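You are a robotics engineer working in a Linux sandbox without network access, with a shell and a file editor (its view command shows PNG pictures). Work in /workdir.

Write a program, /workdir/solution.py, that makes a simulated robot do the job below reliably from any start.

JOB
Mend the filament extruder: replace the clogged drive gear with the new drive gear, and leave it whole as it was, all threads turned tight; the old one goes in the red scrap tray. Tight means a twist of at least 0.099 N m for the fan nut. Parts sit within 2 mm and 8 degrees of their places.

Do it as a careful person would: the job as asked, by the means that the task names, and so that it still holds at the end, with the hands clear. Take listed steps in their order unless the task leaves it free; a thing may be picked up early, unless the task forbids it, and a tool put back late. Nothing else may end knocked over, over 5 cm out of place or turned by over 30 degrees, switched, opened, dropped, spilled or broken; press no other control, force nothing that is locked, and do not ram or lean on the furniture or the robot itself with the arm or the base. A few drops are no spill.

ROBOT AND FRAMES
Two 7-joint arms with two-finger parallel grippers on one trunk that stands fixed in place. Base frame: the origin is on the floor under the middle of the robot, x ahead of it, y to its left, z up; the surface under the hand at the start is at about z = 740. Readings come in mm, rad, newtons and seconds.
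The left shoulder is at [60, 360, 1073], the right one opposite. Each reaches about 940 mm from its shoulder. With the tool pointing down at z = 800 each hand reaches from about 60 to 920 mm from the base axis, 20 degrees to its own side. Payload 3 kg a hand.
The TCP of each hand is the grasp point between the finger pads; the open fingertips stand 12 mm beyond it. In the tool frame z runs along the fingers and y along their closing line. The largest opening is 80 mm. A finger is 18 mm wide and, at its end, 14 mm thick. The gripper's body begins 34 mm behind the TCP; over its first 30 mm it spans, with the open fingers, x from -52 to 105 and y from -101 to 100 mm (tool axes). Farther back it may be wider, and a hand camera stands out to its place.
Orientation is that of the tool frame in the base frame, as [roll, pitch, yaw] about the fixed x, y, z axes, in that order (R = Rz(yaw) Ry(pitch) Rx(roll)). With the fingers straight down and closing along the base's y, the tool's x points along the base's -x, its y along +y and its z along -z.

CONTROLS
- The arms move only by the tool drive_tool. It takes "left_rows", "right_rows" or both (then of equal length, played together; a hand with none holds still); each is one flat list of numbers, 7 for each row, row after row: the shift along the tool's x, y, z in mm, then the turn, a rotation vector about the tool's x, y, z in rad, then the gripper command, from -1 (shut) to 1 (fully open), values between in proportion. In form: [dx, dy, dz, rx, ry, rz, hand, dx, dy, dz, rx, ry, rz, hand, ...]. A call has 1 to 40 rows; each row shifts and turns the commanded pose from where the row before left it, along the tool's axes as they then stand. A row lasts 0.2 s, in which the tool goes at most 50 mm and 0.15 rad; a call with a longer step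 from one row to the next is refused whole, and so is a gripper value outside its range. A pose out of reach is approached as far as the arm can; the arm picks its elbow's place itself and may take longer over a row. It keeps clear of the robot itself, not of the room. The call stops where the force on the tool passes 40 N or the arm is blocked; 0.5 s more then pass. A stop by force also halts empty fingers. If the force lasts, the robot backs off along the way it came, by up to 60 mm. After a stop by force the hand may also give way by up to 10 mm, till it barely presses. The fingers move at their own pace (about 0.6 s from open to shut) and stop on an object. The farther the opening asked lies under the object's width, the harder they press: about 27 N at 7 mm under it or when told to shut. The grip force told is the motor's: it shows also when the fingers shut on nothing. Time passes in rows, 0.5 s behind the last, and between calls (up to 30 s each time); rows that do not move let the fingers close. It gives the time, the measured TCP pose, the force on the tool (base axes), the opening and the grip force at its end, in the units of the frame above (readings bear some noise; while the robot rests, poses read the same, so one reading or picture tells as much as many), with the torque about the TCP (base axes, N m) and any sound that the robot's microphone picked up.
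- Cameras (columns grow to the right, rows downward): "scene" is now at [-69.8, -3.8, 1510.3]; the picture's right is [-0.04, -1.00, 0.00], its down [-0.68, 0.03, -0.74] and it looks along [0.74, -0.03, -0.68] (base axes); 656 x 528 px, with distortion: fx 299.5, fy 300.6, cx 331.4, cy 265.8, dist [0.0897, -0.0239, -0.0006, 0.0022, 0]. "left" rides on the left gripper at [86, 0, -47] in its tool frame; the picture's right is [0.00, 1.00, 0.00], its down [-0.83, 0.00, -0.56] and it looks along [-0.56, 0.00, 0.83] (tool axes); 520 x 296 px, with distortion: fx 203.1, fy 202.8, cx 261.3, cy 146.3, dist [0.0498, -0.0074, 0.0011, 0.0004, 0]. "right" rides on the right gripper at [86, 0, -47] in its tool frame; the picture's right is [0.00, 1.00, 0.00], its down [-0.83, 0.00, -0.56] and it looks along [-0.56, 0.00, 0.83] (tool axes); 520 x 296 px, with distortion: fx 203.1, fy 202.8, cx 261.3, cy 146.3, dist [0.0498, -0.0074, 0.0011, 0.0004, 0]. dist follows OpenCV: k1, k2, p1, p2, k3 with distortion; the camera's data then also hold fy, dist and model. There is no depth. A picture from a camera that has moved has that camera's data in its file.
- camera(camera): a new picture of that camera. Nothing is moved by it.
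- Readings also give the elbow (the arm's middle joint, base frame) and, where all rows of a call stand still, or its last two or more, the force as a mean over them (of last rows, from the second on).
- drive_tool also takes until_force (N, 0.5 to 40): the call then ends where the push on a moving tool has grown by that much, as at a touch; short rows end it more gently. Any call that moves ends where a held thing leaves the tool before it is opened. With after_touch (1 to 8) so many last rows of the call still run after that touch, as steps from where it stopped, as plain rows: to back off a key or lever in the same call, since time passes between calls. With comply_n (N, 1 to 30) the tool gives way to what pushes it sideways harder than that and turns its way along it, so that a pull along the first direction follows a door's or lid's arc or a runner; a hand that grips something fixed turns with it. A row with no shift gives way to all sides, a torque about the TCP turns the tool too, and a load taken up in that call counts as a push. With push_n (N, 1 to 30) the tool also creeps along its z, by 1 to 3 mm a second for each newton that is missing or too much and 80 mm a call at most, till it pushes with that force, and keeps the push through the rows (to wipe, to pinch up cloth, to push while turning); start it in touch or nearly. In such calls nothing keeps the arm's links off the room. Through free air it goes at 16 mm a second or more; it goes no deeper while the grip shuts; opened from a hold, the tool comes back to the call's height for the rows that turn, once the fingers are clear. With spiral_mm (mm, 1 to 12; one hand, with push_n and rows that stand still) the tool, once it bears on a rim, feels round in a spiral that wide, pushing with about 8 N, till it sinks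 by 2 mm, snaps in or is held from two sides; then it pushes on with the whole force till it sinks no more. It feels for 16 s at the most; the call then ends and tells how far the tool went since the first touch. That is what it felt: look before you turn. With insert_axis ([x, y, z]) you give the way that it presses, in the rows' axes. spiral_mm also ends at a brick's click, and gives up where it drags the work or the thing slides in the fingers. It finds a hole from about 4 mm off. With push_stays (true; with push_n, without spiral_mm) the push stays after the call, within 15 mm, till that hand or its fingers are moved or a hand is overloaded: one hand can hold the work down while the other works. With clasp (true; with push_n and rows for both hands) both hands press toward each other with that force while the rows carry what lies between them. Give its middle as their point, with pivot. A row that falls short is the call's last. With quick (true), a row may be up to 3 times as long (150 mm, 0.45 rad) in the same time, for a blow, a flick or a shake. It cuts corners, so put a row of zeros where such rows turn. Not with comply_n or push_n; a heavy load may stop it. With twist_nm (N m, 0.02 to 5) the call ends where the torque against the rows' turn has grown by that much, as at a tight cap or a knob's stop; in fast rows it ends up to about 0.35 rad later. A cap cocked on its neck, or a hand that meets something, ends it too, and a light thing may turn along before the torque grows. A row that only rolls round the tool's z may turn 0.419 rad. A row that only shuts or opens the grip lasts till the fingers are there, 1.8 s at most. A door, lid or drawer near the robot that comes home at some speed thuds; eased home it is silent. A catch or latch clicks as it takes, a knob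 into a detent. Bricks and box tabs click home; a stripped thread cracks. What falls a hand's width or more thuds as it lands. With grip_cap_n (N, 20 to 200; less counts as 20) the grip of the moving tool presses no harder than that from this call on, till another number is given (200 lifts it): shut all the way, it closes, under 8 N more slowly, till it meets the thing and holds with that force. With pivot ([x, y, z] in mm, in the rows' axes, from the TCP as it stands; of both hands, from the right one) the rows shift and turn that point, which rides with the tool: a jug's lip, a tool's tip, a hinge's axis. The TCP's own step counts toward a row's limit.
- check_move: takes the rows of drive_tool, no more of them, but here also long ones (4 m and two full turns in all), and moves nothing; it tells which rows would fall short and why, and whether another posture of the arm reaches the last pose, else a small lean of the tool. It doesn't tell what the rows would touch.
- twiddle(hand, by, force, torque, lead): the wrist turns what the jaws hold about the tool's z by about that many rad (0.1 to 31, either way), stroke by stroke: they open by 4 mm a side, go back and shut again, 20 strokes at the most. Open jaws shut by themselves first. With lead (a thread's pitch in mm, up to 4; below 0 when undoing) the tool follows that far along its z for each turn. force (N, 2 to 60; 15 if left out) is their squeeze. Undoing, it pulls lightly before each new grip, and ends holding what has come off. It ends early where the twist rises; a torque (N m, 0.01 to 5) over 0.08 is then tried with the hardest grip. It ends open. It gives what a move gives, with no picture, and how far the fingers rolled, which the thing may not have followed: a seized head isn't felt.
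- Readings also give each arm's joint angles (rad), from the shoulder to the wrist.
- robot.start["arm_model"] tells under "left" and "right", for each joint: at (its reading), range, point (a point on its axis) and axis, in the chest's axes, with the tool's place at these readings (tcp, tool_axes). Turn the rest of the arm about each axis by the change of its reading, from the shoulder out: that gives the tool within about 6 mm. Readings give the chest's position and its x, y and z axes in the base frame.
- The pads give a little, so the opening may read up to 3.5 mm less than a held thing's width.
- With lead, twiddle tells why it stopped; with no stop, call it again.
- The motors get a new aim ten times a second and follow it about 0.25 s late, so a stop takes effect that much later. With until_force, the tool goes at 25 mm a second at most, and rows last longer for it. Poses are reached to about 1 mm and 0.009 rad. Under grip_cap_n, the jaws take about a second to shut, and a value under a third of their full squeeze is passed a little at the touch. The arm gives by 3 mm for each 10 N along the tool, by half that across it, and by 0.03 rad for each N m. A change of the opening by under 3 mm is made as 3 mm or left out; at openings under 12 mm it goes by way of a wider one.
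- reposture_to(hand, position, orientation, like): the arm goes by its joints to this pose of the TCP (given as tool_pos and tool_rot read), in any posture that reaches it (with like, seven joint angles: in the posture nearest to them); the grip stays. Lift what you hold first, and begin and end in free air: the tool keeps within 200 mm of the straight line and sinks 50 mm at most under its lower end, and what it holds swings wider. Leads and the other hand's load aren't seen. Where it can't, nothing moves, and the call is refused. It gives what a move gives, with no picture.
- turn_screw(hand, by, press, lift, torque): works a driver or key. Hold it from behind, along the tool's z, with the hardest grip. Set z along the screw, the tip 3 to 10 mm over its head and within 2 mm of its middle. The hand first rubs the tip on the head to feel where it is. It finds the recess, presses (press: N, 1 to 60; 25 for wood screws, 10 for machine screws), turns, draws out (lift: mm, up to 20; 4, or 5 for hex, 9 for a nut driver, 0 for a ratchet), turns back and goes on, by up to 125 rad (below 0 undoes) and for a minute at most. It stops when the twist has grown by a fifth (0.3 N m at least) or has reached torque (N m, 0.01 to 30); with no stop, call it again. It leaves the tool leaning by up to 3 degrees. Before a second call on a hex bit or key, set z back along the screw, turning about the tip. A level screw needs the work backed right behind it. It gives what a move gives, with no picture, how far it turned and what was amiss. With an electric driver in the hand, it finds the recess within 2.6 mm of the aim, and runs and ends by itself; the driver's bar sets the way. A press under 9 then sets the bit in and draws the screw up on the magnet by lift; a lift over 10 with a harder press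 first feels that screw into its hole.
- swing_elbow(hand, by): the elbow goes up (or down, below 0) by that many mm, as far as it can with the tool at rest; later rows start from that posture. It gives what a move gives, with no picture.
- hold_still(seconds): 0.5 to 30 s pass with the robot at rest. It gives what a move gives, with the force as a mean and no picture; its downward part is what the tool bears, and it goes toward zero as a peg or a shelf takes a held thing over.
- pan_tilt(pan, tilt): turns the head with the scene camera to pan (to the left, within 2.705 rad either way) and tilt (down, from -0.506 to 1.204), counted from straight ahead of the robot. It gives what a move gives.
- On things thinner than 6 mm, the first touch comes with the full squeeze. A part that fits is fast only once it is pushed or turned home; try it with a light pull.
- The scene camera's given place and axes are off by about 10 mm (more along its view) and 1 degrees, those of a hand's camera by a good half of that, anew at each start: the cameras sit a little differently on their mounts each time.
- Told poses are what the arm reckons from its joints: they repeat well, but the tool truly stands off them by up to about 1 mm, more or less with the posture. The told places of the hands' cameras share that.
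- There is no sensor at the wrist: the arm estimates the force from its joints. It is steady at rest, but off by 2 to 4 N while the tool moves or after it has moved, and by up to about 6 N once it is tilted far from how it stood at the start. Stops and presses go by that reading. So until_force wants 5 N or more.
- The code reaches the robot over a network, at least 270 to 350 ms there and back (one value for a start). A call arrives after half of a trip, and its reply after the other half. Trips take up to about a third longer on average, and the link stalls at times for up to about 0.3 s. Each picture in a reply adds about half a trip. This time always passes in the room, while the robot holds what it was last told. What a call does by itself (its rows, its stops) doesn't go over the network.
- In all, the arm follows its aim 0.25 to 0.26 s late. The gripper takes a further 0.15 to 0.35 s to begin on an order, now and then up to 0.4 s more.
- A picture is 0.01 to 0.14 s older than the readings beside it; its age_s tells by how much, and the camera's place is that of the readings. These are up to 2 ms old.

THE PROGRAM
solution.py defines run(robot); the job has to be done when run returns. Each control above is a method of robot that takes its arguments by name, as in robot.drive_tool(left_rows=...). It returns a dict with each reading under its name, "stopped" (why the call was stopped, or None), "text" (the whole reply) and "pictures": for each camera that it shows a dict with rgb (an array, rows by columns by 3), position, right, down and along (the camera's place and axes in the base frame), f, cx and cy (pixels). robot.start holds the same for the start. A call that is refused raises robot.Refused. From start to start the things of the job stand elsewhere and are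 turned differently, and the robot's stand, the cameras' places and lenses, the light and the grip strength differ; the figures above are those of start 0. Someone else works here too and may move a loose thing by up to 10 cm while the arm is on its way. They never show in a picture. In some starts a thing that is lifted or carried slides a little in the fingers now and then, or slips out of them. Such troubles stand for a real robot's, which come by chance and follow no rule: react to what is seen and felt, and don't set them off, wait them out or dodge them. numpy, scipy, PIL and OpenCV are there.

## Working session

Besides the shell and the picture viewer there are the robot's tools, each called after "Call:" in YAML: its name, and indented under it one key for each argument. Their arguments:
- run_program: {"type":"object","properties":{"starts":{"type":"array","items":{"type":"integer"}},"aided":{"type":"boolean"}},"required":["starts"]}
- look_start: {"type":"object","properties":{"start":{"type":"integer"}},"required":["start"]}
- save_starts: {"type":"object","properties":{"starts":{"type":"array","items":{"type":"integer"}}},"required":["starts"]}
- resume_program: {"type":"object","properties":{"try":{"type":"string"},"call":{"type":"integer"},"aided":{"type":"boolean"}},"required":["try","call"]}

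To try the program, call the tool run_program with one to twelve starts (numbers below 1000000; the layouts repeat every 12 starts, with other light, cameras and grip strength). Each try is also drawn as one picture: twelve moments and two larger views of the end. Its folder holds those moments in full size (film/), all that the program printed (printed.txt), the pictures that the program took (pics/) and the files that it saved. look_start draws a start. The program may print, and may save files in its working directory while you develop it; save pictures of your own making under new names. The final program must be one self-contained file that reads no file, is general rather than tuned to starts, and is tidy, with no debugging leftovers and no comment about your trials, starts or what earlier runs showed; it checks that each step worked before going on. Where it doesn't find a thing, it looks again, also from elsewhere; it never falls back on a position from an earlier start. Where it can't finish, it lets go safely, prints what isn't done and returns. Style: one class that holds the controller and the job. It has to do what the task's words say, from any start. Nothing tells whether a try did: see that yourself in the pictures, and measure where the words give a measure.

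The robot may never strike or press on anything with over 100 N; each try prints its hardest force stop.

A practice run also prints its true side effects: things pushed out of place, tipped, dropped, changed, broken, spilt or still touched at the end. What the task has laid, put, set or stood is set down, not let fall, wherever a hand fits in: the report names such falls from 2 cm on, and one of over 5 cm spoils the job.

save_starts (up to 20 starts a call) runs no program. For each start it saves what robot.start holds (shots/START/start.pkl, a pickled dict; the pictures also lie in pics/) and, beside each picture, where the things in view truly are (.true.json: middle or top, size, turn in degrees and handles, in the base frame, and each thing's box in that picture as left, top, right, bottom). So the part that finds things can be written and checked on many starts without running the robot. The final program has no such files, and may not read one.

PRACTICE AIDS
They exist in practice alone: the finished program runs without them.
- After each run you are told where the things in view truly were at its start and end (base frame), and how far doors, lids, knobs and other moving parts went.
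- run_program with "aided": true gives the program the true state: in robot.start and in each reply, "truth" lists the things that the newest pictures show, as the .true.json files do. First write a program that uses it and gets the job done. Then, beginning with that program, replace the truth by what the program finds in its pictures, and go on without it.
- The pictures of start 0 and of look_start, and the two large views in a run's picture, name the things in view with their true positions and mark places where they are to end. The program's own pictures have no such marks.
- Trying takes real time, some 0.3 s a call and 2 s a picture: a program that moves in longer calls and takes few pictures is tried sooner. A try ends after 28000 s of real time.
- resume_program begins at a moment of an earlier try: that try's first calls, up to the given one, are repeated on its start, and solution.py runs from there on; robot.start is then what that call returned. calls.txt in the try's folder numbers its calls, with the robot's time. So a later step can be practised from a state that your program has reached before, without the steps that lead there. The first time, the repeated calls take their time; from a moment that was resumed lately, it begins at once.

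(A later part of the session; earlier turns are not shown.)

```bash
cd /workdir/runs; tail -32 019_start35/log.txt | cut -c1-220; echo; tail -22 019_start37/log.txt | cut -c1-220; echo; grep -n "call 321" 019_start31/log.txt; awk '/STEP put_on heat sink call 321/,/call 358/' 019_start31/log.txt | grep -v "^  [0-9]* t" | cut -c1-220
```

```text
  85 t188 take_off.set_down.go l [626.5, 398.7, 761.6] F [-0.5, -0.2, 0.6] g 14.7 25.3 q7 -1.391 >> stopped in row 4 (left hand): the force on the tool changed by as much as was asked; the commanded pose now lies on the 
  86 t190 let_go.let_go.set_fingers l [626.6, 398.7, 761.6] F [-0.6, -0.1, 0.8] g 24.8 0.0 q7 -1.391 
  87 t191 take_off.set_down.go l [626.9, 398.8, 791.4] F [-0.6, 0.4, -1.0] g 24.8 0.0 q7 -1.412 
    GONE fan nut pos [-79.1  220.22  -0.  ] axis [0. 0. 1.] yaw -0.00 score 0.02 n 81 tint 0.12 TRUE d [-3.1  2.9 -0.5] yaw 72.0 tilt 0 z [748.0, 761.0]
    88 look [-0.47 -0.59  0.61] [-1.02 -2.44 -2.51] score 0.34 n 318
Traceback (most recent call last):
  File "solution.py", line 1351, in run
    try: (_experiment(m) if '_experiment' in globals() else m.run())
                                                            ~~~~~^^
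  File "solution.py", line 1233, in run
    self.attempt(step, part)
    ~~~~~~~~~~~~^^^^^^^^^^^^
  File "solution.py", line 1347, in attempt
    return super().attempt(step, part)
           ~~~~~~~~~~~~~~~^^^^^^^^^^^^
  File "solution.py", line 1216, in attempt
    step(part)
    ~~~~^^^^^^
  File "solution.py", line 1141, in take_off
    self.set_down(self.free_spot(self.worker))
    ~~~~~~~~~~~~~^^^^^^^^^^^^^^^^^^^^^^^^^^^^^
  File "solution.py", line 1069, in set_down
    self.confirm(part, 4)
    ~~~~~~~~~~~~^^^^^^^^^
  File "solution.py", line 888, in confirm
    fit = guess if threaded(part) else self.sight(part, guess, view, span)
                   ~~~~~~~~^^^^^^
  File "solution.py", line 531, in threaded
    return bool(part.seat) and np.array_equal(part.at.pos[:2], part.seat.pos[:2])
                                              ^^^^^^^^^^^
AttributeError: 'NoneType' object has no attribute 'pos'


    self.take_loose(part, arm)
    ~~~~~~~~~~~~~~~^^^^^^^^^^^
  File "solution.py", line 1092, in take_loose
    return self.pick(each, *way[1:])
           ~~~~~~~~~^^^^^^^^^^^^^^^^
  File "solution.py", line 1338, in pick
    return super().pick(part, pose, grip)
           ~~~~~~~~~~~~^^^^^^^^^^^^^^^^^^
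  File "solution.py", line 976, in pick
    self.approach(part, pose, grip)
    ~~~~~~~~~~~~~^^^^^^^^^^^^^^^^^^
  File "solution.py", line 950, in approach
    self.confirm(part, 6)
    ~~~~~~~~~~~~^^^^^^^^^
  File "solution.py", line 888, in confirm
    fit = guess if threaded(part) else self.sight(part, guess, view, span)
                   ~~~~~~~~^^^^^^
  File "solution.py", line 531, in threaded
    return bool(part.seat) and np.array_equal(part.at.pos[:2], part.seat.pos[:2])
                                              ^^^^^^^^^^^
AttributeError: 'NoneType' object has no attribute 'pos'


390:STEP put_on heat sink call 321 t 653.6 cpu 44
STEP put_on heat sink call 321 t 653.6 cpu 44
FAKE heat sink [ 0. -0. -1.]
ODD heat sink left axis [ 0. -0. -1.] stance [-96.83 119.17  15.77  -3.13   0.01  -0.85] lean 0.85 bite [ 3.26  0.   19.26] cost 2.15 drop 0.0 release axis z -0.09
    323 look [ 1.   -0.02  0.5 ] [-6.96 -0.15 -2.47] score 0.58 n 499
    sight heat sink pos [-80.17 120.15  10.98] axis [ 0. -0. -1.] yaw 0.00 score 0.44 n 192 tint 1.00 TRUE d [ 0.1  0.1 -0.4] yaw -89.0 tilt 0 z [748.0, 759.0]
    329 look [-0.18  0.8   0.73] [-4.31 -4.48  0.17] score 0.54 n 561
    hold heat sink d [-0.03 -0.01  0.22] score 0.32 n 171 TRUE shift [0.2 0.7 0.4] tilt 85
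ODDREL heat sink stance [-86.05 113.37  39.04   0.79   0.45  -0.44] joints [ 0.97  0.71 -0.55  2.04 -0.72  0.41  2.03]
    335 look [ 1.11  1.11 -0.27] [ 1.07 -0.73 -1.4 ] score 0.63 n 1102
    337 look [-0.76  0.56 -0.44] [-1.51 -3.42 -1.33] score 0.60 n 378
    339 look [-1.29  0.68 -0.09] [-1.91 -1.98 -4.5 ] score 0.54 n 351
    EXAMINE heat sink [-122.43   25.64   -8.  ] call 339 cpu 34
    recog heat sink pos [-118.86   10.55   17.35] axis [-0.85 -0.01 -0.52] yaw 3.11 score 0.36 n 453 tint 0.65 TRUE d [ 41.6 107.1   5.6] yaw 135.0 tilt 90 z [748.0, 788.0]
      other heat sink pos [-118.22   21.56   12.01] axis [0.9  0.02 0.43] yaw -2.95 score 0.35 n 479 tint 0.34 TRUE d [31.3 95.9  5.7] yaw 135.0 tilt 90 z [748.0, 788.0]
      other heat sink pos [-117.78    7.67   11.48] axis [0.9  0.01 0.43] yaw -2.93 score 0.34 n 489 tint 0.33 TRUE d [ 30.8 109.8   6.2] yaw 135.0 tilt 90 z [748.0, 788.0]
FAKE heat sink [ 0.85  0.01 -0.52]
ODD heat sink left axis [ 0.85  0.01 -0.52] stance [-122.36   10.36   26.16    0.      0.02    0.2 ] lean 0.20 bite [0. 0. 6.] cost 2.04 drop 0.0 release axis z -0.00
    342 look [-1.85  1.02  0.02] [ 0.64 -0.91 -1.69] score 0.48 n 231
    NOSIGHT heat sink pos [-121.56    7.26   23.15] axis [ 0.85 -0.01 -0.52] yaw -0.06 score 0.06 n 220 tint 0.23 TRUE d [ 35.4 110.4  -0.5] yaw 135.0 tilt 90 z [748.0, 788.0]
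PRINT heat sink: the heat sink is not where it was
STEP find heat sink call 343 t 728.8 cpu 80
    345 look [-1.12  1.34 -0.19] [-0.16 -1.39 -0.43] score 0.55 n 1200
    347 look [ 0.66 -0.07  0.08] [-0.43 -0.32 -0.  ] score 0.52 n 243
    349 look [0.19 0.43 0.1 ] [-3.59 -1.12  0.92] score 0.54 n 248
    EXAMINE heat sink [-124.36   94.73   -8.  ] call 349 cpu 33
    recog heat sink pos [-117.29  107.43   15.35] axis [-0.94  0.   -0.33] yaw 3.13 score 0.38 n 485 tint 0.75 TRUE d [40.6 10.3  6.6] yaw 135.0 tilt 90 z [748.0, 788.0]
      other heat sink pos [-119.05  101.      6.75] axis [ 0.79 -0.    0.61] yaw -3.03 score 0.39 n 484 tint 0.50 TRUE d [32.7 16.7  9.9] yaw 135.0 tilt 90 z [748.0, 788.0]
      other heat sink pos [-115.38  104.2    11.85] axis [ 0.94 -0.04  0.34] yaw -3.09 score 0.36 n 493 tint 0.37 TRUE d [28.2 13.7  6.4] yaw 135.0 tilt 90 z [748.0, 788.0]
STEP put_on heat sink call 349 t 739.4 cpu 114
ODD heat sink left axis [-0.94  0.   -0.33] stance [-124.92  107.45   19.     -0.     -0.     -0.42] lean -0.42 bite [-0.  0.  6.] cost 0.67 drop 0.0 release axis z 0.84
    351 look [ 1.63 -0.68 -0.03] [-3.69 -3.06 -0.27] score 0.43 n 745
    NOSIGHT heat sink pos [-115.17  113.94   15.35] axis [-0.94  0.1  -0.33] yaw 3.03 score 0.21 n 214 tint 0.47 TRUE d [36.9  4.2  7. ] yaw 135.0 tilt 90 z [748.0, 788.0]
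PRINT heat sink: the heat sink is not where it was
STEP find heat sink call 352 t 774.5 cpu 115
    354 look [ 0.8   0.72 -0.64] [ 0.45 -0.8   0.49] score 0.62 n 1125
    356 look [-2.24  0.09  0.38] [ 0.54 -0.8   2.82] score 0.66 n 95
    358 look [-1.95 -0.74 -0.55] [-0.58 -0.4   0.98] score 0.59 n 142
    EXAMINE heat sink [-123.87 -130.98   -8.  ] call 358 cpu 30
```

```bash
cd /workdir/runs; awk '/STEP take_off fan nut call 23/,/Traceback/' 019_start35/log.txt | cut -c1-200 | grep -v "set_fingers" | sed 's/>> stopped in row/>>row/'; head -12 019_start35/printed.txt; grep CAL 019_start35/log.txt
```

```text
STEP take_off fan nut call 23 t 55.0 cpu 9
  24 t66 unscrew.approach.travel l [694.2, 189.8, 890.1] F [0.2, 0.7, 0.4] g 25.2 0.1 q7 -2.889 
    25 look [-0.23  1.79 -0.62] [-1.28  5.46 -9.87] score 0.19 n 689
  26 t68 unscrew.approach.go l [694.2, 192.1, 875.1] F [0.4, 0.7, 0.5] g 25.2 0.1 q7 -2.889 
  27 t70 unscrew.approach.go l [694.0, 193.4, 860.7] F [0.3, 0.4, 0.3] g 25.2 0.0 q7 -2.88 
  29 t72 unscrew.stroke.roll l [694.3, 193.8, 860.7] F [1.5, 2.3, 0.3] g 25.5 0.7 q7 -3.349 
  30 t73 unscrew.stroke.go l [694.1, 193.7, 860.8] F [2.0, 3.4, 0.3] g 25.9 1.5 q7 -3.356 
  32 t78 unscrew.stroke.roll l [694.9, 194.9, 861.5] F [4.3, 4.9, 1.9] g 15.0 25.0 q7 1.332 
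  34 t83 unscrew.stroke.roll l [693.4, 191.7, 860.0] F [-0.7, 1.1, 0.1] g 25.2 0.0 q7 -2.95 
  35 t85 unscrew.stroke.go l [693.2, 193.1, 861.7] F [0.6, 1.0, 0.4] g 25.2 0.1 q7 -2.941 
  37 t89 unscrew.stroke.roll l [694.1, 193.8, 862.3] F [1.7, 2.9, 0.3] g 15.0 24.4 q7 1.377 
  39 t94 unscrew.stroke.roll l [693.7, 193.1, 862.9] F [1.6, -0.2, 0.3] g 25.2 0.1 q7 -2.939 
  40 t95 unscrew.stroke.go l [693.7, 192.6, 860.2] F [0.7, 0.0, 0.7] g 25.2 0.2 q7 -2.939 
  42 t100 unscrew.stroke.roll l [694.2, 193.4, 861.2] F [-0.6, 2.2, 0.7] g 15.0 24.9 q7 1.375 
  44 t105 unscrew.stroke.roll l [693.5, 192.2, 861.2] F [0.8, -0.7, 0.2] g 25.2 0.1 q7 -2.958 
  45 t106 unscrew.stroke.go l [693.6, 193.6, 861.9] F [0.8, -0.3, 0.3] g 25.2 0.0 q7 -2.943 
  47 t111 unscrew.stroke.roll l [694.1, 193.8, 862.5] F [0.2, 2.5, 1.3] g 15.0 25.3 q7 1.377 
  49 t116 unscrew.stroke.roll l [693.9, 193.1, 862.5] F [0.0, 0.9, 0.6] g 25.2 0.1 q7 -2.962 
  50 t117 unscrew.stroke.go l [694.0, 192.8, 862.0] F [0.6, 0.9, 0.4] g 25.2 0.1 q7 -2.957 
  52 t122 unscrew.stroke.roll l [694.2, 193.4, 862.7] F [-0.1, 1.1, -0.2] g 15.0 25.0 q7 1.389 
  54 t126 unscrew.stroke.roll l [693.8, 192.1, 862.9] F [0.6, -0.7, -0.1] g 24.8 0.1 q7 -2.964 
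  55 t128 unscrew.stroke.go l [693.1, 193.3, 862.7] F [0.7, 0.0, -0.1] g 24.8 0.2 q7 -2.957 
  57 t133 unscrew.stroke.roll l [694.3, 194.0, 863.4] F [1.8, -1.1, 1.7] g 15.0 24.8 q7 1.381 
  58 t134 fetch.unscrew.go l [694.1, 194.0, 863.5] F [4.8, -1.8, -3.7] g 15.0 25.3 q7 1.379 
  59 t135 fetch.unscrew.go l [694.1, 194.0, 863.5] F [1.9, -1.6, -3.0] g 15.0 25.5 q7 1.381 
  61 t140 unscrew.stroke.roll l [693.9, 194.0, 865.2] F [-0.3, -0.1, 0.4] g 24.8 0.0 q7 -2.971 
  62 t142 unscrew.stroke.go l [694.3, 192.8, 864.6] F [-0.4, -0.9, 0.3] g 24.8 0.1 q7 -2.96 
  64 t147 unscrew.stroke.roll l [693.6, 192.7, 865.0] F [0.2, 0.3, 1.4] g 14.7 24.9 q7 1.384 
  65 t148 fetch.unscrew.go l [693.7, 192.7, 865.0] F [1.1, 0.1, -3.9] g 14.7 25.4 q7 1.381 
  66 t150 fetch.unscrew.go l [694.2, 192.7, 865.4] F [0.6, 0.4, -3.8] g 14.7 24.8 q7 1.389 
  68 t155 unscrew.stroke.roll l [693.3, 192.1, 867.3] F [-1.1, 0.1, -0.9] g 24.8 0.2 q7 -2.962 
  69 t156 unscrew.stroke.go l [693.9, 192.9, 865.0] F [-1.1, 0.7, 0.4] g 24.8 0.0 q7 -2.96 
  71 t161 unscrew.stroke.roll l [694.2, 192.7, 865.5] F [-2.3, 0.1, 4.1] g 14.7 24.5 q7 1.381 
  72 t162 fetch.unscrew.go l [694.2, 192.8, 867.4] F [-0.6, -0.6, 0.1] g 14.7 24.6 q7 1.377 
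  73 t163 fetch.unscrew.go l [694.2, 192.9, 865.8] F [-0.8, -0.4, -0.1] g 14.7 24.7 q7 1.377 
  75 t168 unscrew.stroke.roll l [693.8, 193.5, 866.3] F [-0.7, 1.1, 0.2] g 24.8 0.0 q7 -2.958 
  76 t169 unscrew.stroke.go l [694.2, 192.6, 864.6] F [0.1, -0.1, 0.7] g 24.8 0.0 q7 -2.96 
  78 t174 unscrew.stroke.roll l [693.9, 192.5, 864.7] F [-0.6, 0.1, 1.0] g 15.0 24.9 q7 1.386 
  79 t176 fetch.unscrew.go l [694.0, 192.4, 867.4] F [-0.1, 0.0, -0.8] g 15.0 24.9 q7 1.386 
  80 t177 fetch.unscrew.go l [693.9, 192.4, 873.5] F [0.3, 0.4, -1.1] g 15.0 24.5 q7 1.388 
  81 t179 fetch.unscrew.go l [693.9, 192.2, 875.5] F [0.3, 0.1, -1.2] g 15.0 24.9 q7 1.388 
  82 t184 take_off.set_down.travel l [631.9, 398.1, 787.6] F [0.1, -0.8, 1.1] g 15.0 25.0 q7 -1.41 
    83 look [-0.6   3.27 -0.08] [-5.93 -1.84  4.21] score 0.51 n 257
    SLID fan nut d [-0.    0.05 -0.69] score 0.06 n 56 TRUE shift [-0.1  0.1 -0.2] tilt 1
  84 t186 take_off.set_down.go l [627.1, 399.0, 768.8] F [-0.2, 0.8, 1.1] g 15.0 25.7 q7 -1.405 
  85 t188 take_off.set_down.go l [626.5, 398.7, 761.6] F [-0.5, -0.2, 0.6] g 14.7 25.3 q7 -1.391 >>row 4 (left hand): the force on the tool changed by as much as was asked; the commanded p
  87 t191 take_off.set_down.go l [626.9, 398.8, 791.4] F [-0.6, 0.4, -1.0] g 24.8 0.0 q7 -1.412 
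    GONE fan nut pos [-79.1  220.22  -0.  ] axis [0. 0. 1.] yaw -0.00 score 0.02 n 81 tint 0.12 TRUE d [-3.1  2.9 -0.5] yaw 72.0 tilt 0 z [748.0, 761.0]
    88 look [-0.47 -0.59  0.61] [-1.02 -2.44 -2.51] score 0.34 n 318
Traceback (most recent call last):
Traceback (most recent call last):
  File "solution.py", line 1351, in run
    try: (_experiment(m) if '_experiment' in globals() else m.run())
                                                            ~~~~~^^
  File "solution.py", line 1233, in run
    self.attempt(step, part)
    ~~~~~~~~~~~~^^^^^^^^^^^^
  File "solution.py", line 1347, in attempt
CAL left [ -1.37   5.81 -10.26] [ 0.1  13.33 -2.76] [708.19 175.95 747.99] [  0.42  -0.23 -11.35] [0.59 0.59 0.51 0.39 0.28 0.36 0.6  0.31 0.19]
```

```bash
cd /workdir/runs; for d in 013* 014* 015* 019*; do grep -H "^CAL" $d/log.txt | sed 's/\/log.txt:CAL//' | cut -c1-200; done
```

```text
014_start12 left [ -2.43   4.27 -12.05] [1.13 1.33 4.75] [765.39 129.47 748.  ] [-0.18 -0.59 -0.33] [0.6  0.6  0.6  0.34 0.31 0.59 0.63 0.64 0.62]
014_start12 right [-5.67  2.13 -1.86] [-1.7  -8.58  8.34] [765.42 129.58 747.99] [-0.22 -0.61 -0.3 ] [0.54 0.54 0.54 0.44 0.36 0.57]
014_start13 left [ 3.42 -1.85  4.29] [-4.38  9.7   4.2 ] [764.46  30.95 748.  ] [ 0.21 -0.11  5.69] [0.3  0.42 0.56 0.56 0.39 0.54 0.58 0.6  0.58]
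014_start13 right [-0.69  1.01  7.06] [-3.07  8.09 -6.25] [764.33  30.99 748.  ] [ 0.2  -0.12  5.49] [0.32 0.54 0.54 0.54 0.31 0.57]
014_start14 left [-1.49 -1.6  -0.4 ] [-6.63 -7.   -5.06] [714.54 -19.37 748.  ] [-0.31 -0.14 -8.62] [0.34 0.61 0.61 0.61 0.4  0.59 0.61 0.64 0.62]
014_start14 right [-2.16 -5.88 -2.11] [-0.32 -0.28  3.41] [714.25 -19.9  748.  ] [-0.24 -0.16 -8.59] [0.33 0.45 0.56 0.56 0.32 0.59]
014_start19 left [ 0.97 -3.59 -1.56] [ 5.62 -7.82 -3.81] [714.18  30.08 748.  ] [ 0.02 -0.26 -1.51] [0.38 0.59 0.59 0.59 0.5  0.58 0.6  0.64 0.59]
014_start19 right [ 3.17  4.47 11.69] [ 9.87 -2.84 -2.56] [714.66  30.11 748.  ] [ 0.03 -0.27 -1.47] [0.27 0.3  0.39 0.56 0.56 0.6 ]
015_start20 left [2.17 0.82 8.01] [ 4.81  1.13 -3.65] [713.95  30.37 748.  ] [ 0.23  0.36 -3.64] [0.35 0.34 0.43 0.61 0.48 0.6  0.63 0.65 0.64]
015_start20 right [ 0.76  1.19 11.4 ] [ 1.25  6.19 12.01] [714.21  29.31 748.17] [ 2.07  0.39 -3.36] [0.33 0.43 0.45 0.54 0.54 0.57]
015_start21 left [-1.66 -0.03  5.01] [ 1.99 -5.11 -0.53] [714.73 128.99 748.  ] [ -0.15  -0.27 -12.48] [0.32 0.39 0.6  0.6  0.6  0.6  0.62 0.64 0.61]
015_start22 left [  8.61   3.38 -14.66] [-2.47  6.32  1.79] [665.26  30.   748.  ] [ 0.13 -0.44  6.  ] [0.59 0.59 0.43 0.38 0.3  0.5  0.61 0.61 0.57]
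015_start23 left [ 3.38 -4.63 -2.88] [ 3.79  4.41 -4.  ] [714.83 179.5  748.  ] [ 0.06 -0.06  5.94] [0.36 0.61 0.61 0.61 0.42 0.43 0.62 0.65 0.62]
015_start24 left [  1.85  -1.18 -13.42] [-11.47  -2.3   -4.78] [765.22 129.4  748.  ] [-0.11 -0.54  2.72] [0.61 0.61 0.61 0.32 0.26 0.58 0.61 0.64 0.61]
015_start24 right [-0.55  5.05  2.47] [-4.83  5.52  0.79] [764.77 129.55 747.8 ] [0.23 0.48 2.55] [0.39 0.55 0.55 0.45 0.46 0.56]
015_start25 left [-3.29  2.4  15.92] [-8.63  3.46  7.48] [764.88  30.01 748.  ] [ 0.12 -0.34 -5.52] [0.35 0.37 0.48 0.61 0.5  0.61 0.63 0.65 0.65]
015_start26 left [ 1.65  3.65 -1.62] [-11.04   4.32   1.26] [714.89 -20.95 748.  ] [-0.07 -0.61  4.38] [0.62 0.62 0.62 0.39 0.4  0.59 0.63 0.65 0.62]
015_start27 left [-3.26 -4.64  8.51] [3.24 1.85 0.58] [714.94  29.17 748.  ] [-0.12 -0.24 -1.05] [0.29 0.33 0.49 0.62 0.62 0.62 0.64 0.67 0.65]
015_start28 left [-3.49  3.82 -5.78] [-16.53   4.11   3.87] [664.56 129.28 748.  ] [ 0.41 -0.47 -7.56] [0.61 0.61 0.61 0.37 0.3  0.59 0.62 0.64 0.62]
015_start29 left [ 2.9   2.01 -1.56] [ 4.23  2.24 -0.13] [714.65  79.9  748.  ] [ 0.09 -0.16  2.86] [0.32 0.57 0.57 0.57 0.33 0.56 0.59 0.61 0.6 ]
015_start29 right [-3.91  9.15 -8.35] [ 1.99  7.19 -4.42] [714.08  79.63 747.93] [0.44 0.9  1.73] [0.56 0.56 0.46 0.32 0.28 0.6 ]
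015_start30 left [ 2.5  -1.36  0.19] [ 3.93 -3.74 -5.03] [715.67  29.76 748.  ] [ 0.06 -0.51  6.88] [0.32 0.61 0.61 0.61 0.61 0.6  0.61 0.64 0.62]
015_start7 left [ 1.72  1.87 13.07] [-3.49  1.29 10.93] [715.13  29.97 748.  ] [ 0.24 -0.36 -9.69] [0.28 0.34 0.47 0.6  0.6  0.59 0.62 0.65 0.62]
019_start31 left [ 1.98 -0.68  2.18] [-3.68  1.25 -3.83] [714.78  29.94 748.  ] [ 0.13 -0.25 10.16] [0.36 0.44 0.6  0.6  0.38 0.58 0.61 0.65 0.61]
019_start31 right [-0.99 -0.51  9.95] [-2.42  2.87 -6.17] [713.91  30.06 748.21] [0.52 0.51 7.8 ] [0.34 0.34 0.57 0.57 0.57 0.62]
019_start32 left [-0.97  1.86  2.32] [1.97 3.71 1.53] [714.88  30.01 748.  ] [ 0.07 -0.21 -5.86] [0.33 0.44 0.61 0.61 0.4  0.58 0.62 0.66 0.62]
019_start32 right [  0.48   2.51 -11.35] [ 4.83 -6.18 -4.87] [715.92  28.94 748.41] [-0.64 -0.01 -6.79] [0.56 0.56 0.56 0.38 0.36 0.59]
019_start33 left [ 1.14 -5.89 -2.86] [ 1.05  2.92 -2.32] [716.38 130.54 748.01] [-0.16  0.33  1.77] [0.38 0.46 0.64 0.64 0.41 0.36 0.64 0.43 0.49]
019_start34 left [ 0.11 -0.17 10.16] [ 10.03   0.41 -10.6 ] [664.33  30.26 748.  ] [  0.26   0.05 -11.53] [0.34 0.34 0.41 0.62 0.62 0.58 0.63 0.66 0.61]
019_start35 left [ -1.37   5.81 -10.26] [ 0.1  13.33 -2.76] [708.19 175.95 747.99] [  0.42  -0.23 -11.35] [0.59 0.59 0.51 0.39 0.28 0.36 0.6  0.31 0.19]
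019_start36 left [ 2.27 -1.83 -2.13] [-1.    0.67 -8.5 ] [764.92 130.04 748.  ] [ 0.06 -0.22 -2.7 ] [0.35 0.56 0.56 0.56 0.33 0.55 0.58 0.6  0.56]
019_start36 right [0.02 0.07 5.43] [ -7.44 -11.93   1.05] [764.49 130.12 748.19] [-0.03  0.74 -2.8 ] [0.3  0.52 0.52 0.52 0.42 0.53]
019_start37 left [-5.44  0.74 -0.23] [-12.17  -3.57   4.  ] [765.13  30.53 748.  ] [ 0.2  -0.26 -1.27] [0.38 0.61 0.61 0.61 0.39 0.61 0.62 0.65 0.63]
019_start37 right [ 2.73  1.69 11.2 ] [-1.59  6.92  5.28] [764.34  29.75 748.25] [ 0.24 -0.15 -1.65] [0.41 0.39 0.55 0.55 0.38 0.62]
019_start38 left [0.17 2.26 7.74] [ 0.66 -1.52 -3.67] [714.25 -20.93 748.  ] [-0.05 -0.16 -0.39] [0.32 0.36 0.56 0.56 0.47 0.56 0.58 0.6  0.57]
019_start38 right [ 1.2   1.42 -3.8 ] [-14.77   7.86   1.71] [713.89 -20.51 748.37] [ 0.83 -0.83 -3.1 ] [0.56 0.56 0.56 0.37 0.3  0.59]
019_start39 left [-6.74 -0.04  4.72] [-9.01 -1.25 -0.48] [715.18  30.71 748.  ] [ 0.16 -0.2  -1.79] [0.35 0.6  0.6  0.6  0.39 0.59 0.61 0.63 0.61]
019_start40 left [ 2.03 -1.3   2.83] [-3.52 -0.02 -2.24] [665.1  129.64 748.  ] [  0.11  -0.36 -12.15] [0.32 0.45 0.55 0.55 0.42 0.55 0.58 0.58 0.57]
019_start41 left [-2.07  3.21 -0.97] [-4.92 -9.4  -4.47] [714.1   80.07 748.  ] [ 0.17 -0.04 -1.02] [0.37 0.59 0.59 0.59 0.38 0.58 0.6  0.63 0.61]
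019_start41 right [-0.36  0.66  8.51] [ 2.45 -5.64 -2.64] [713.19  79.69 748.18] [-0.74  0.87 -1.18] [0.27 0.32 0.57 0.57 0.57 0.6 ]
019_start42 left [ 5.06 -3.1  -6.89] [4.78 5.   1.44] [715.15  29.88 748.  ] [ 0.07 -0.41  7.11] [0.33 0.59 0.59 0.59 0.38 0.58 0.62 0.65 0.6 ]
019_start42 right [ 0.64 -5.8  10.38] [  1.3   -3.41 -17.04] [714.67  30.16 747.82] [ 0.42 -1.31  5.13] [0.3  0.35 0.4  0.55 0.55 0.58]
```

```bash
cd /workdir/dev; cat dv.py; python ld.py ../runs/019_start31 335,337,339,345 1.5
```

```text
import sys,pickle; sys.path.insert(0,'/workdir/dev')
from p1 import *
np.set_printoptions(precision=2,suppress=True,linewidth=170)
def load(f,hand=None):
    d=pickle.load(open(f,'rb')); L=d['last']; h=hand or d.get('cam','left')
    v=make_view(d['pic']); v.rgb=d['pic']['rgb']; v.truth=d.get('truth'); g=L[h+'_finger_gap']
    v.tool=placed(L[h+'_tool_pos'],Rotation.from_euler('xyz',L[h+'_tool_rot']).as_matrix(),shape(dull_boxes=finger_boxes(g,g)))
    return v
def draw(v,things,sc=3,c=None,size=(600,700),hide=(),text=''):
    rgb=getattr(v,'rgb',None)
    if rgb is None: rgb=v.image.clip(0,255).astype(np.uint8)
    if c is None: M=np.array([[sc,0,0],[0,sc,0.]]); size=(int(rgb.shape[1]*sc),int(rgb.shape[0]*sc))
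    else:
        c=project(v,np.array(c,float)); M=np.array([[sc,0,size[0]/2-sc*c[0]],[0,sc,size[1]/2-sc*c[1]]])
    im=cv2.warpAffine(rgb,M,size,flags=cv2.INTER_CUBIC)
    for k,t in enumerate(things):
        for q in seen_edges(v,t,[*things[:k],*things[k+1:],*hide]).pixels: cv2.circle(im,tuple(np.round((q*sc+M[:,2])*16).astype(int)),10,(0,255,0) if k%2 else (255,255,0),-1,cv2.LINE_AA,4)
    cv2.putText(im,text,(4,14),0,0.5,(0,0,0),3); cv2.putText(im,text,(4,14),0,0.5,(255,255,255),1)
    return im
def sheet(ims,cols,out='/tmp/a.png'):
    ims=list(ims)+[ims[0]*0]*(-len(ims)%cols)
    cv2.imwrite(out,np.vstack([np.hstack(ims[i:i+cols]) for i in range(0,len(ims),cols)])[:,:,::-1])/workdir/dev/p1.py:247: RuntimeWarning: Mean of empty slice.
  return Record(view=view, points=points, pixels=pixels, shown=shows.mean(),
numpy/_core/_methods.py:144: RuntimeWarning: invalid value encountered in scalar divide
  ret = ret.dtype.type(ret / rcount)
```

View /tmp/a.png

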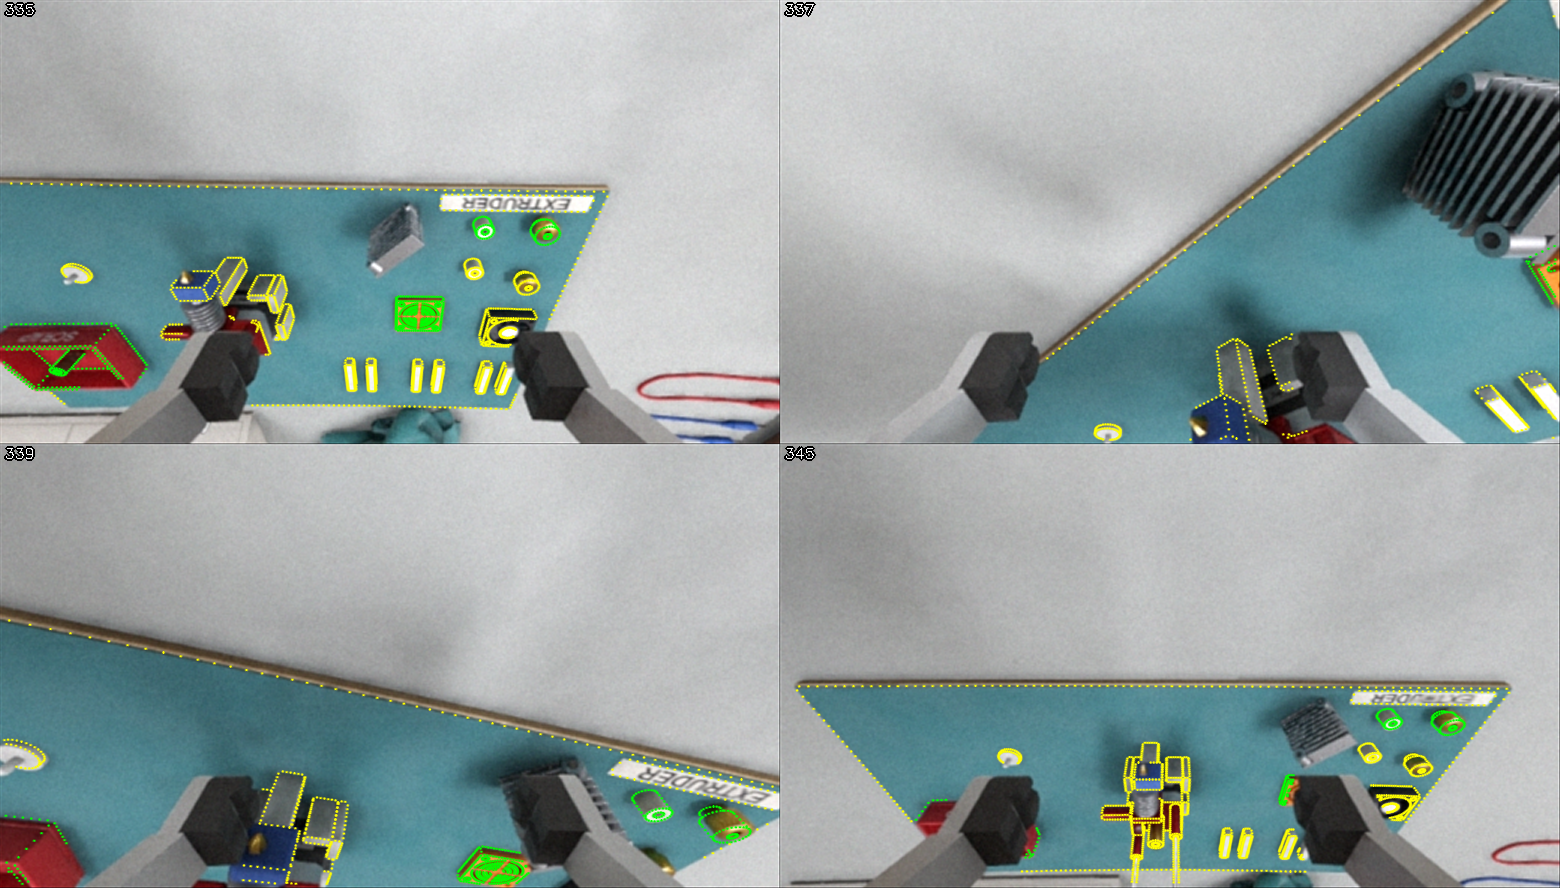

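```bash
cd /workdir/runs; for s in 31 36 38 40 41; do echo == $s; grep -B14 -A7 -m1 -E "PRINT new gear: it (is not seen|did not)" 019_start$s/log.txt | cut -c1-190; done
```

```text
== 31
  307 t631 pick.grasp.set_fingers l [634.5, -61.3, 772.5] F [0.3, -0.9, -0.3] g 11.5 31.8 q7 -0.663 
  308 t633 pick.pick.go l [634.2, -61.7, 796.5] F [1.0, 0.1, 0.1] g 11.5 31.8 q7 -0.668 
  309 t636 put_on.slide_on.travel l [713.2, 30.2, 856.7] F [0.3, 0.0, -0.1] g 11.5 32.1 q7 -0.145 
  310 t638 put_on.slide_on.go l [713.0, 29.9, 837.4] F [0.2, -2.5, -0.7] g 11.5 31.6 q7 -0.15 
    311 look [ 1.43 -0.46 -0.51] [ 2.16 -1.27  5.96] score 0.57 n 924
    hold new gear d [ 0.   -0.03  0.27] score 0.28 n 23 TRUE shift [ 0.9  0.9 -1. ] tilt 1
  312 t640 put_on.slide_on.go l [714.0, 28.4, 834.7] F [-0.3, -1.1, 0.2] g 11.5 32.0 q7 -0.14 
  313 t642 put_on.slide_on.go l [714.4, 29.4, 826.3] F [1.6, -2.7, 1.4] g 11.5 32.3 q7 -0.143 
  314 t643 put_on.slide_on.go l [714.3, 29.0, 822.4] F [1.8, -2.1, 3.3] g 11.5 31.6 q7 -0.143 
  315 t645 put_on.slide_on.go l [714.7, 29.2, 819.3] F [3.0, -2.5, 4.0] g 11.5 32.0 q7 -0.143 
  316 t647 let_go.let_go.set_fingers l [714.7, 29.1, 819.0] F [1.0, -0.8, -1.0] g 20.3 0.1 q7 -0.143 
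  317 t649 put_on.inspect.go l [713.5, 29.7, 852.1] F [-0.9, -1.1, 1.1] g 20.3 0.1 q7 -0.148 
    318 look [ 0.81 -0.39 -0.28] [ 2.62 -0.75  1.9 ] score 0.59 n 1055
    NOSEAT new gear pos [ 0.29  0.33 39.68] axis [0. 0. 1.] yaw 0.79 score 0.30 n 45 tint 0.32 TRUE d [-0.4  0.6 -0. ] yaw -107.0 tilt 0 z [788.0, 809.0]
PRINT new gear: it is not seen to sit right down in its place
  319 t651 _run_code.take_stock.go l [713.2, 29.9, 861.8] F [0.4, -2.0, 0.7] g 20.3 0.1 q7 -0.152 
STEP find new gear call 319 t 651.4 cpu 44
  320 t654 find.face.travel l [727.5, 15.7, 874.9] F [1.2, -1.3, 0.6] g 79.4 0.0 q7 -0.155 
    321 look [ 0.33 -0.2  -0.12] [ 0.76 -0.95  1.66] score 0.58 n 1122
    seat new gear pos [ 0.21  0.23 39.87] axis [0. 0. 1.] yaw 0.79 score 0.36 n 49 tint 0.29 TRUE d [-0.3  0.6 -0.4] yaw -107.0 tilt 0 z [788.0, 809.0]
STEP put_on heat sink call 321 t 653.6 cpu 44
FAKE heat sink [ 0. -0. -1.]
== 36
  263 t546 pick.grasp.set_fingers l [661.3, 104.8, 772.2] F [0.4, -1.9, 1.5] g 11.4 28.7 q7 -1.318 
  264 t548 pick.pick.go l [661.4, 105.2, 796.5] F [0.8, -1.0, 1.5] g 11.4 28.9 q7 -1.328 
  265 t552 put_on.slide_on.travel l [763.3, 129.2, 856.0] F [0.9, -2.0, -0.8] g 11.4 29.2 q7 -0.393 
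  266 t553 put_on.slide_on.go l [764.4, 129.8, 837.5] F [-0.6, -1.4, 0.4] g 11.4 28.6 q7 -0.384 
    267 look [-0.33 -0.3  -0.26] [1.46 0.37 1.08] score 0.54 n 952
    hold new gear d [-0.    0.04 -0.01] score 0.36 n 22 TRUE shift [ 0.3 -0.2 -0.3] tilt 0
  268 t555 put_on.slide_on.go l [764.4, 130.2, 834.1] F [1.5, -1.8, 0.9] g 11.4 29.1 q7 -0.398 
  269 t557 put_on.slide_on.go l [764.6, 129.3, 825.4] F [1.7, -0.9, 2.3] g 11.4 28.3 q7 -0.394 
  270 t558 put_on.slide_on.go l [764.6, 129.3, 820.9] F [0.3, -1.7, 0.4] g 11.4 28.8 q7 -0.391 
  271 t560 put_on.slide_on.go l [764.3, 129.5, 816.6] F [0.8, -2.3, 0.4] g 11.4 29.2 q7 -0.391 
  272 t561 let_go.let_go.set_fingers l [764.4, 129.5, 816.8] F [0.6, -3.3, 1.8] g 19.4 0.1 q7 -0.382 
  273 t563 put_on.inspect.go l [764.2, 129.3, 856.9] F [0.6, -2.5, -1.7] g 19.4 0.0 q7 -0.386 
    274 look [-0.13 -0.14 -0.02] [ 1.34 -0.17  1.3 ] score 0.55 n 1078
    NOSEAT new gear pos [ 0.21  0.24 39.68] axis [0. 0. 1.] yaw 0.79 score 0.29 n 42 tint 0.36 TRUE d [-0.4 -0.  -0.2] yaw 39.0 tilt 0 z [788.0, 809.0]
PRINT new gear: it is not seen to sit right down in its place
  275 t565 _run_code.take_stock.go l [764.2, 129.2, 866.3] F [1.0, -1.3, 0.5] g 19.4 0.1 q7 -0.387 
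STEP find new gear call 275 t 565.1 cpu 56
  276 t566 find.face.travel l [777.3, 117.0, 874.7] F [0.7, -2.3, 1.4] g 80.2 0.0 q7 -0.398 
    277 look [ 0.24  0.34 -0.18] [ 1.63 -0.97 -0.11] score 0.57 n 1137
    seat new gear pos [ 0.12  0.15 39.14] axis [0. 0. 1.] yaw 0.79 score 0.35 n 37 tint 0.35 TRUE d [-0.6 -0.3  0.4] yaw 39.0 tilt 0 z [788.0, 809.0]
STEP put_on heat sink call 277 t 566.5 cpu 56
ODD heat sink left axis [ 0. -0. -1.] stance [-56.37  64.27  14.55  -1.18   0.    -0.  ] lean 0.00 bite [-0.  0.  9.] cost 4.00 drop 0.0 release axis z -1.00
== 38
    hold new gear d [ 0.   -0.    0.01] score 0.43 n 15 TRUE shift [-0.9  0.   0.2] tilt 0
  272 t634 put_on.slide_on.go l [714.3, -21.7, 832.5] F [0.4, 1.4, 0.3] g 11.5 26.6 q7 -0.161 
  273 t636 put_on.slide_on.go l [714.8, -21.8, 829.6] F [-0.9, 2.0, -0.6] g 11.5 27.0 q7 -0.161 >> stopped in row 6 (left hand): the force on the tool changed by as much as was asked; the co
  274 t638 put_on.slide_on.go l [713.9, -20.8, 837.0] F [-2.1, 1.9, -1.3] g 11.5 26.2 q7 -0.162 
    275 look [ 0.05 -0.52 -0.46] [-0.45  1.27  3.4 ] score 0.54 n 886
    hold new gear d [-0.    0.02 -0.4 ] score 0.40 n 22 TRUE shift [-0.1  0.6 -0.1] tilt 3
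  276 t640 put_on.slide_on.go l [713.8, -20.7, 832.8] F [-1.8, 2.2, -0.4] g 11.5 26.6 q7 -0.162 
  277 t642 put_on.slide_on.go l [714.1, -21.0, 824.3] F [-1.1, 1.2, 0.6] g 11.5 27.2 q7 -0.161 
  278 t643 put_on.slide_on.go l [714.4, -21.2, 821.2] F [2.0, 0.6, 1.5] g 11.5 26.5 q7 -0.159 
  279 t645 put_on.slide_on.go l [713.7, -21.1, 817.3] F [2.4, -0.6, 1.0] g 11.5 26.8 q7 -0.162 
  280 t647 let_go.let_go.set_fingers l [712.8, -20.7, 816.1] F [-0.1, 2.2, -0.2] g 19.6 0.0 q7 -0.161 
  281 t649 put_on.inspect.go l [712.8, -21.1, 856.0] F [2.5, 1.2, 0.4] g 19.6 0.1 q7 -0.164 
    282 look [-0.28 -0.44 -0.24] [-0.27  2.35  1.19] score 0.55 n 1011
    NOSEAT new gear pos [ 0.21  0.22 39.9 ] axis [0. 0. 1.] yaw 0.79 score 0.29 n 42 tint 0.29 TRUE d [ 0.1  1.1 -0.4] yaw -48.0 tilt 0 z [788.0, 809.0]
PRINT new gear: it is not seen to sit right down in its place
  283 t651 _run_code.take_stock.go l [712.7, -20.9, 865.6] F [0.5, -0.6, -0.5] g 19.6 0.1 q7 -0.166 
STEP find new gear call 283 t 650.9 cpu 87
  284 t652 find.face.travel l [727.2, -34.5, 875.0] F [-0.4, 1.5, 0.7] g 79.9 0.0 q7 -0.168 
    285 look [-0.39 -0.01 -0.55] [ 0.94  1.78 -1.09] score 0.56 n 1100
    seat new gear pos [ 0.15  0.21 39.44] axis [0. 0. 1.] yaw 0.79 score 0.41 n 36 tint 0.35 TRUE d [0.4 1.  0.3] yaw -48.0 tilt 0 z [788.0, 809.0]
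STEP put_on heat sink call 285 t 652.4 cpu 87
FAKE heat sink [-0.  0. -1.]
== 40
  254 t512 pick.grasp.set_fingers l [565.2, -11.2, 772.8] F [1.1, -0.8, 0.7] g 11.3 29.3 q7 -0.668 
  255 t513 pick.pick.go l [565.9, -11.1, 797.7] F [0.4, -1.5, 0.3] g 11.3 29.5 q7 -0.684 
  256 t517 put_on.slide_on.travel l [664.9, 129.7, 855.6] F [0.5, -1.1, -0.9] g 11.3 30.1 q7 -0.302 
  257 t519 put_on.slide_on.go l [665.1, 130.0, 837.8] F [0.8, -0.2, -0.1] g 11.3 29.6 q7 -0.297 
    258 look [0.14 0.13 0.03] [ 1.44 -1.22 -0.32] score 0.55 n 910
    hold new gear d [-0.   -0.05 -0.16] score 0.30 n 23 TRUE shift [-0.2 -0.8 -0.3] tilt 0
  259 t521 put_on.slide_on.go l [663.9, 130.8, 833.5] F [1.8, 0.1, 0.6] g 11.3 29.8 q7 -0.297 
  260 t523 put_on.slide_on.go l [664.0, 130.3, 826.3] F [-0.3, -0.2, -0.6] g 11.3 29.6 q7 -0.293 
  261 t525 put_on.slide_on.go l [663.9, 130.4, 820.7] F [0.6, -1.3, 0.3] g 11.3 29.3 q7 -0.283 
  262 t526 put_on.slide_on.go l [663.9, 130.4, 817.4] F [1.4, -1.1, 0.1] g 11.3 29.8 q7 -0.284 
  263 t528 let_go.let_go.set_fingers l [663.9, 130.3, 817.2] F [1.4, -1.2, 0.3] g 20.3 0.0 q7 -0.284 
  264 t530 put_on.inspect.go l [663.3, 129.9, 855.8] F [1.6, 1.0, 0.6] g 20.3 0.0 q7 -0.298 
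    265 look [ 0.09 -0.13  0.2 ] [ 1.99 -0.65 -0.68] score 0.56 n 1049
    NOSEAT new gear pos [ 0.24  0.28 39.61] axis [0. 0. 1.] yaw 0.79 score 0.29 n 41 tint 0.34 TRUE d [-0.4 -0.2 -0.2] yaw -65.0 tilt 0 z [788.0, 809.0]
PRINT new gear: it is not seen to sit right down in its place
  266 t532 _run_code.take_stock.go l [663.0, 129.9, 865.6] F [0.4, 0.5, 0.7] g 20.3 0.2 q7 -0.302 
STEP find new gear call 266 t 532.2 cpu 25
  267 t534 find.face.travel l [677.4, 116.7, 874.8] F [0.2, -0.9, 0.6] g 80.0 0.0 q7 -0.297 
    268 look [0.06 0.05 0.13] [ 1.15 -0.43 -0.9 ] score 0.57 n 1117
    seat new gear pos [ 0.11  0.17 38.84] axis [0. 0. 1.] yaw 0.79 score 0.43 n 36 tint 0.39 TRUE d [-0.3 -0.2  0.6] yaw -65.0 tilt 0 z [788.0, 809.0]
STEP put_on heat sink call 268 t 533.7 cpu 26
  269 t539 pick.approach.travel l [582.5, 40.2, 791.6] F [-0.8, -0.6, 0.0] g 53.1 0.2 q7 -1.819 
== 41
  267 t572 pick.pick.go l [646.8, -102.0, 797.3] F [-0.6, 0.1, 0.5] g 11.6 28.9 q7 -0.668 
  268 t576 put_on.slide_on.travel l [714.6, 79.8, 855.6] F [-0.7, 0.3, 1.1] g 11.6 29.4 q7 -0.213 
  269 t577 put_on.slide_on.go l [713.5, 80.3, 837.6] F [-0.4, 0.6, 1.7] g 11.6 29.3 q7 -0.192 
    270 look [ 0.19 -0.07 -0.01] [ 1.2  -0.24  1.93] score 0.58 n 930
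    SLID new gear d [0.   0.03 0.15] score 0.23 n 16 TRUE shift [-1.   0.8 -0.1] tilt 0
  271 t582 put_on.set_down.travel l [694.1, 220.1, 796.8] F [0.1, 0.9, 0.2] g 11.6 29.1 q7 -1.056 
    272 look [-0.09  0.   -0.12] [-0.47  0.4  -3.1 ] score 0.70 n 413
    hold new gear d [-0.    0.06 -0.22] score 0.38 n 49 TRUE shift [0.2 0.9 0.1] tilt 0
  273 t584 put_on.set_down.go l [693.4, 219.7, 780.6] F [0.0, 0.0, 0.0] g 11.6 29.0 q7 -1.058 
  274 t585 put_on.set_down.go l [692.7, 220.3, 772.4] F [-0.8, 0.3, 2.1] g 11.6 29.1 q7 -1.035 
  275 t587 let_go.let_go.set_fingers l [693.2, 220.4, 771.4] F [-0.6, -0.2, 0.3] g 20.4 0.0 q7 -1.035 
  276 t589 put_on.set_down.go l [693.1, 220.6, 801.4] F [0.5, 1.5, 0.3] g 20.4 0.0 q7 -1.051 
    277 look [-0.11  0.02  0.31] [-1.12  1.23 -2.74] score 0.70 n 475
    sight new gear pos [-20.08 141.02  -0.  ] axis [0. 0. 1.] yaw -0.00 score 0.61 n 79 tint 0.93 TRUE d [ 0.5 -0.8 -0.7] yaw 151.0 tilt 0 z [748.0, 769.0]
PRINT new gear: it did not go on as it was held
  278 t591 _run_code.take_stock.go l [693.2, 220.4, 811.5] F [0.1, 0.7, -0.1] g 20.4 0.0 q7 -1.058 
  279 t595 take_stock.face.travel l [643.1, 179.1, 951.1] F [-0.8, 0.4, -0.1] g 79.9 0.0 q7 0.88 
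    280 look [ 0.5  0.2 -0.3] [ 0.95 -1.02  0.72] score 0.60 n 1439
  281 t599 take_stock.face.travel l [631.7, -40.1, 949.8] F [-1.0, 1.0, -0.5] g 79.9 0.0 q7 0.754 
    282 look [-0.24 -0.23  0.41] [ 2.35 -1.22 -0.01] score 0.54 n 1397
STEP put_on new gear call 282 t 599.4 cpu 74
  283 t604 pick.approach.travel l [694.6, 220.0, 802.5] F [-0.7, 1.2, 0.9] g 19.7 0.0 q7 -0.686 
```

```bash
cd /workdir/dev; (python rec.py 019_start32,019_start34,019_start38,019_start33,019_start36 > /tmp/rec1.txt 2>&1 &) ; cd ../runs; for s in 32 33 34 39 41; do echo == $s; grep -E "^(PRINT|INJECT|FAKE)|Error" 019_start$s/log.txt | cut -c1-110 | uniq -c; done
```

```text
== 32
      1 INJECT fan nut at [-20.   172.22  64.26] lean 0.70
      1 PRINT fan nut: it slipped out of the fingers
      1 PRINT fan: the fan nut was moved and may be in the way
      1 INJECT fan at [-72.35 138.12  80.12] lean 0.67
      1 PRINT fan nut: it slipped out of the fingers
      1 INJECT heat sink at [  0.66  17.96 128.94] lean -0.00
      1 PRINT heat sink: it slipped out of the fingers
      1 PRINT heat sink: the heat sink is not where it was
      1 PRINT heat sink: the heat sink is nowhere to be seen
      1 PRINT heat sink: the heat sink is not where it was
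      1 INJECT fan nut at [-40.01  93.72  86.24] lean -0.00
      1 PRINT fan nut: it slipped out of the fingers
      1 PRINT The extruder is mended.
== 33
      1 INJECT fan nut at [-77.96 209.08  40.19] lean 0.00
      1 PRINT fan nut: it slipped out of the fingers
      1 INJECT spacer at [  0.63 105.88  39.32] lean -0.00
      1 PRINT spacer: it slipped out of the fingers
      1 PRINT spacer: the spacer is not where it was
      1 INJECT clogged gear at [  5.23 -38.14 142.79] lean 0.01
      1 PRINT clogged gear: it slipped out of the fingers
      7 PRINT clogged gear: no hand can take it as it lies
      1 PRINT Giving up: the clogged gear keeps failing. Not done: scrap clogged gear, put on new gear, put on heat si
== 34
      1 INJECT spacer at [-15.65  34.06 127.95] lean 0.00
      1 PRINT spacer: it slipped out of the fingers
      1 FAKE heat sink [ 0. -0. -1.]
      1 FAKE heat sink [0.93 0.38 0.  ]
      1 PRINT heat sink: the heat sink is not where it was
      1 PRINT spacer: it did not go on as it was held
      1 PRINT spacer: the spacer is not where it was
      1 INJECT spacer at [  5.76  42.69 117.04] lean 0.59
      1 PRINT spacer: it slipped out of the fingers
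      8 PRINT spacer: no hand can take it as it lies
      1 PRINT Giving up: the spacer keeps failing. Not done: put on spacer, put on fan, put on fan guard, put on fan n
== 39
      1 INJECT fan at [-35.22  70.86  71.23] lean -0.00
      1 PRINT fan: it slipped out of the fingers
      1 INJECT clogged gear at [  24.13 -108.97   84.34] lean -0.17
      1 PRINT clogged gear: it slipped out of the fingers
      7 PRINT clogged gear: no hand can take it as it lies
      1 PRINT Giving up: the clogged gear keeps failing. Not done: scrap clogged gear, put on new gear, put on heat si
== 41
      1 INJECT fan guard at [ 15.38 109.45  98.34] lean 0.87
      1 PRINT fan guard: it slipped out of the fingers
      1 INJECT fan at [10.39 73.59 70.48] lean -0.00
      1 PRINT fan: it slipped out of the fingers
      1 PRINT new gear: it did not go on as it was held
      1 FAKE heat sink [ 0. -0. -1.]
      1 FAKE heat sink [0.71 0.7  0.  ]
      1 PRINT heat sink: the heat sink is not where it was
      8 PRINT fan guard: it does not come to hand
      1 PRINT Giving up: the fan guard keeps failing. Not done: put on fan guard, put on fan nut, put on fan nut.
```

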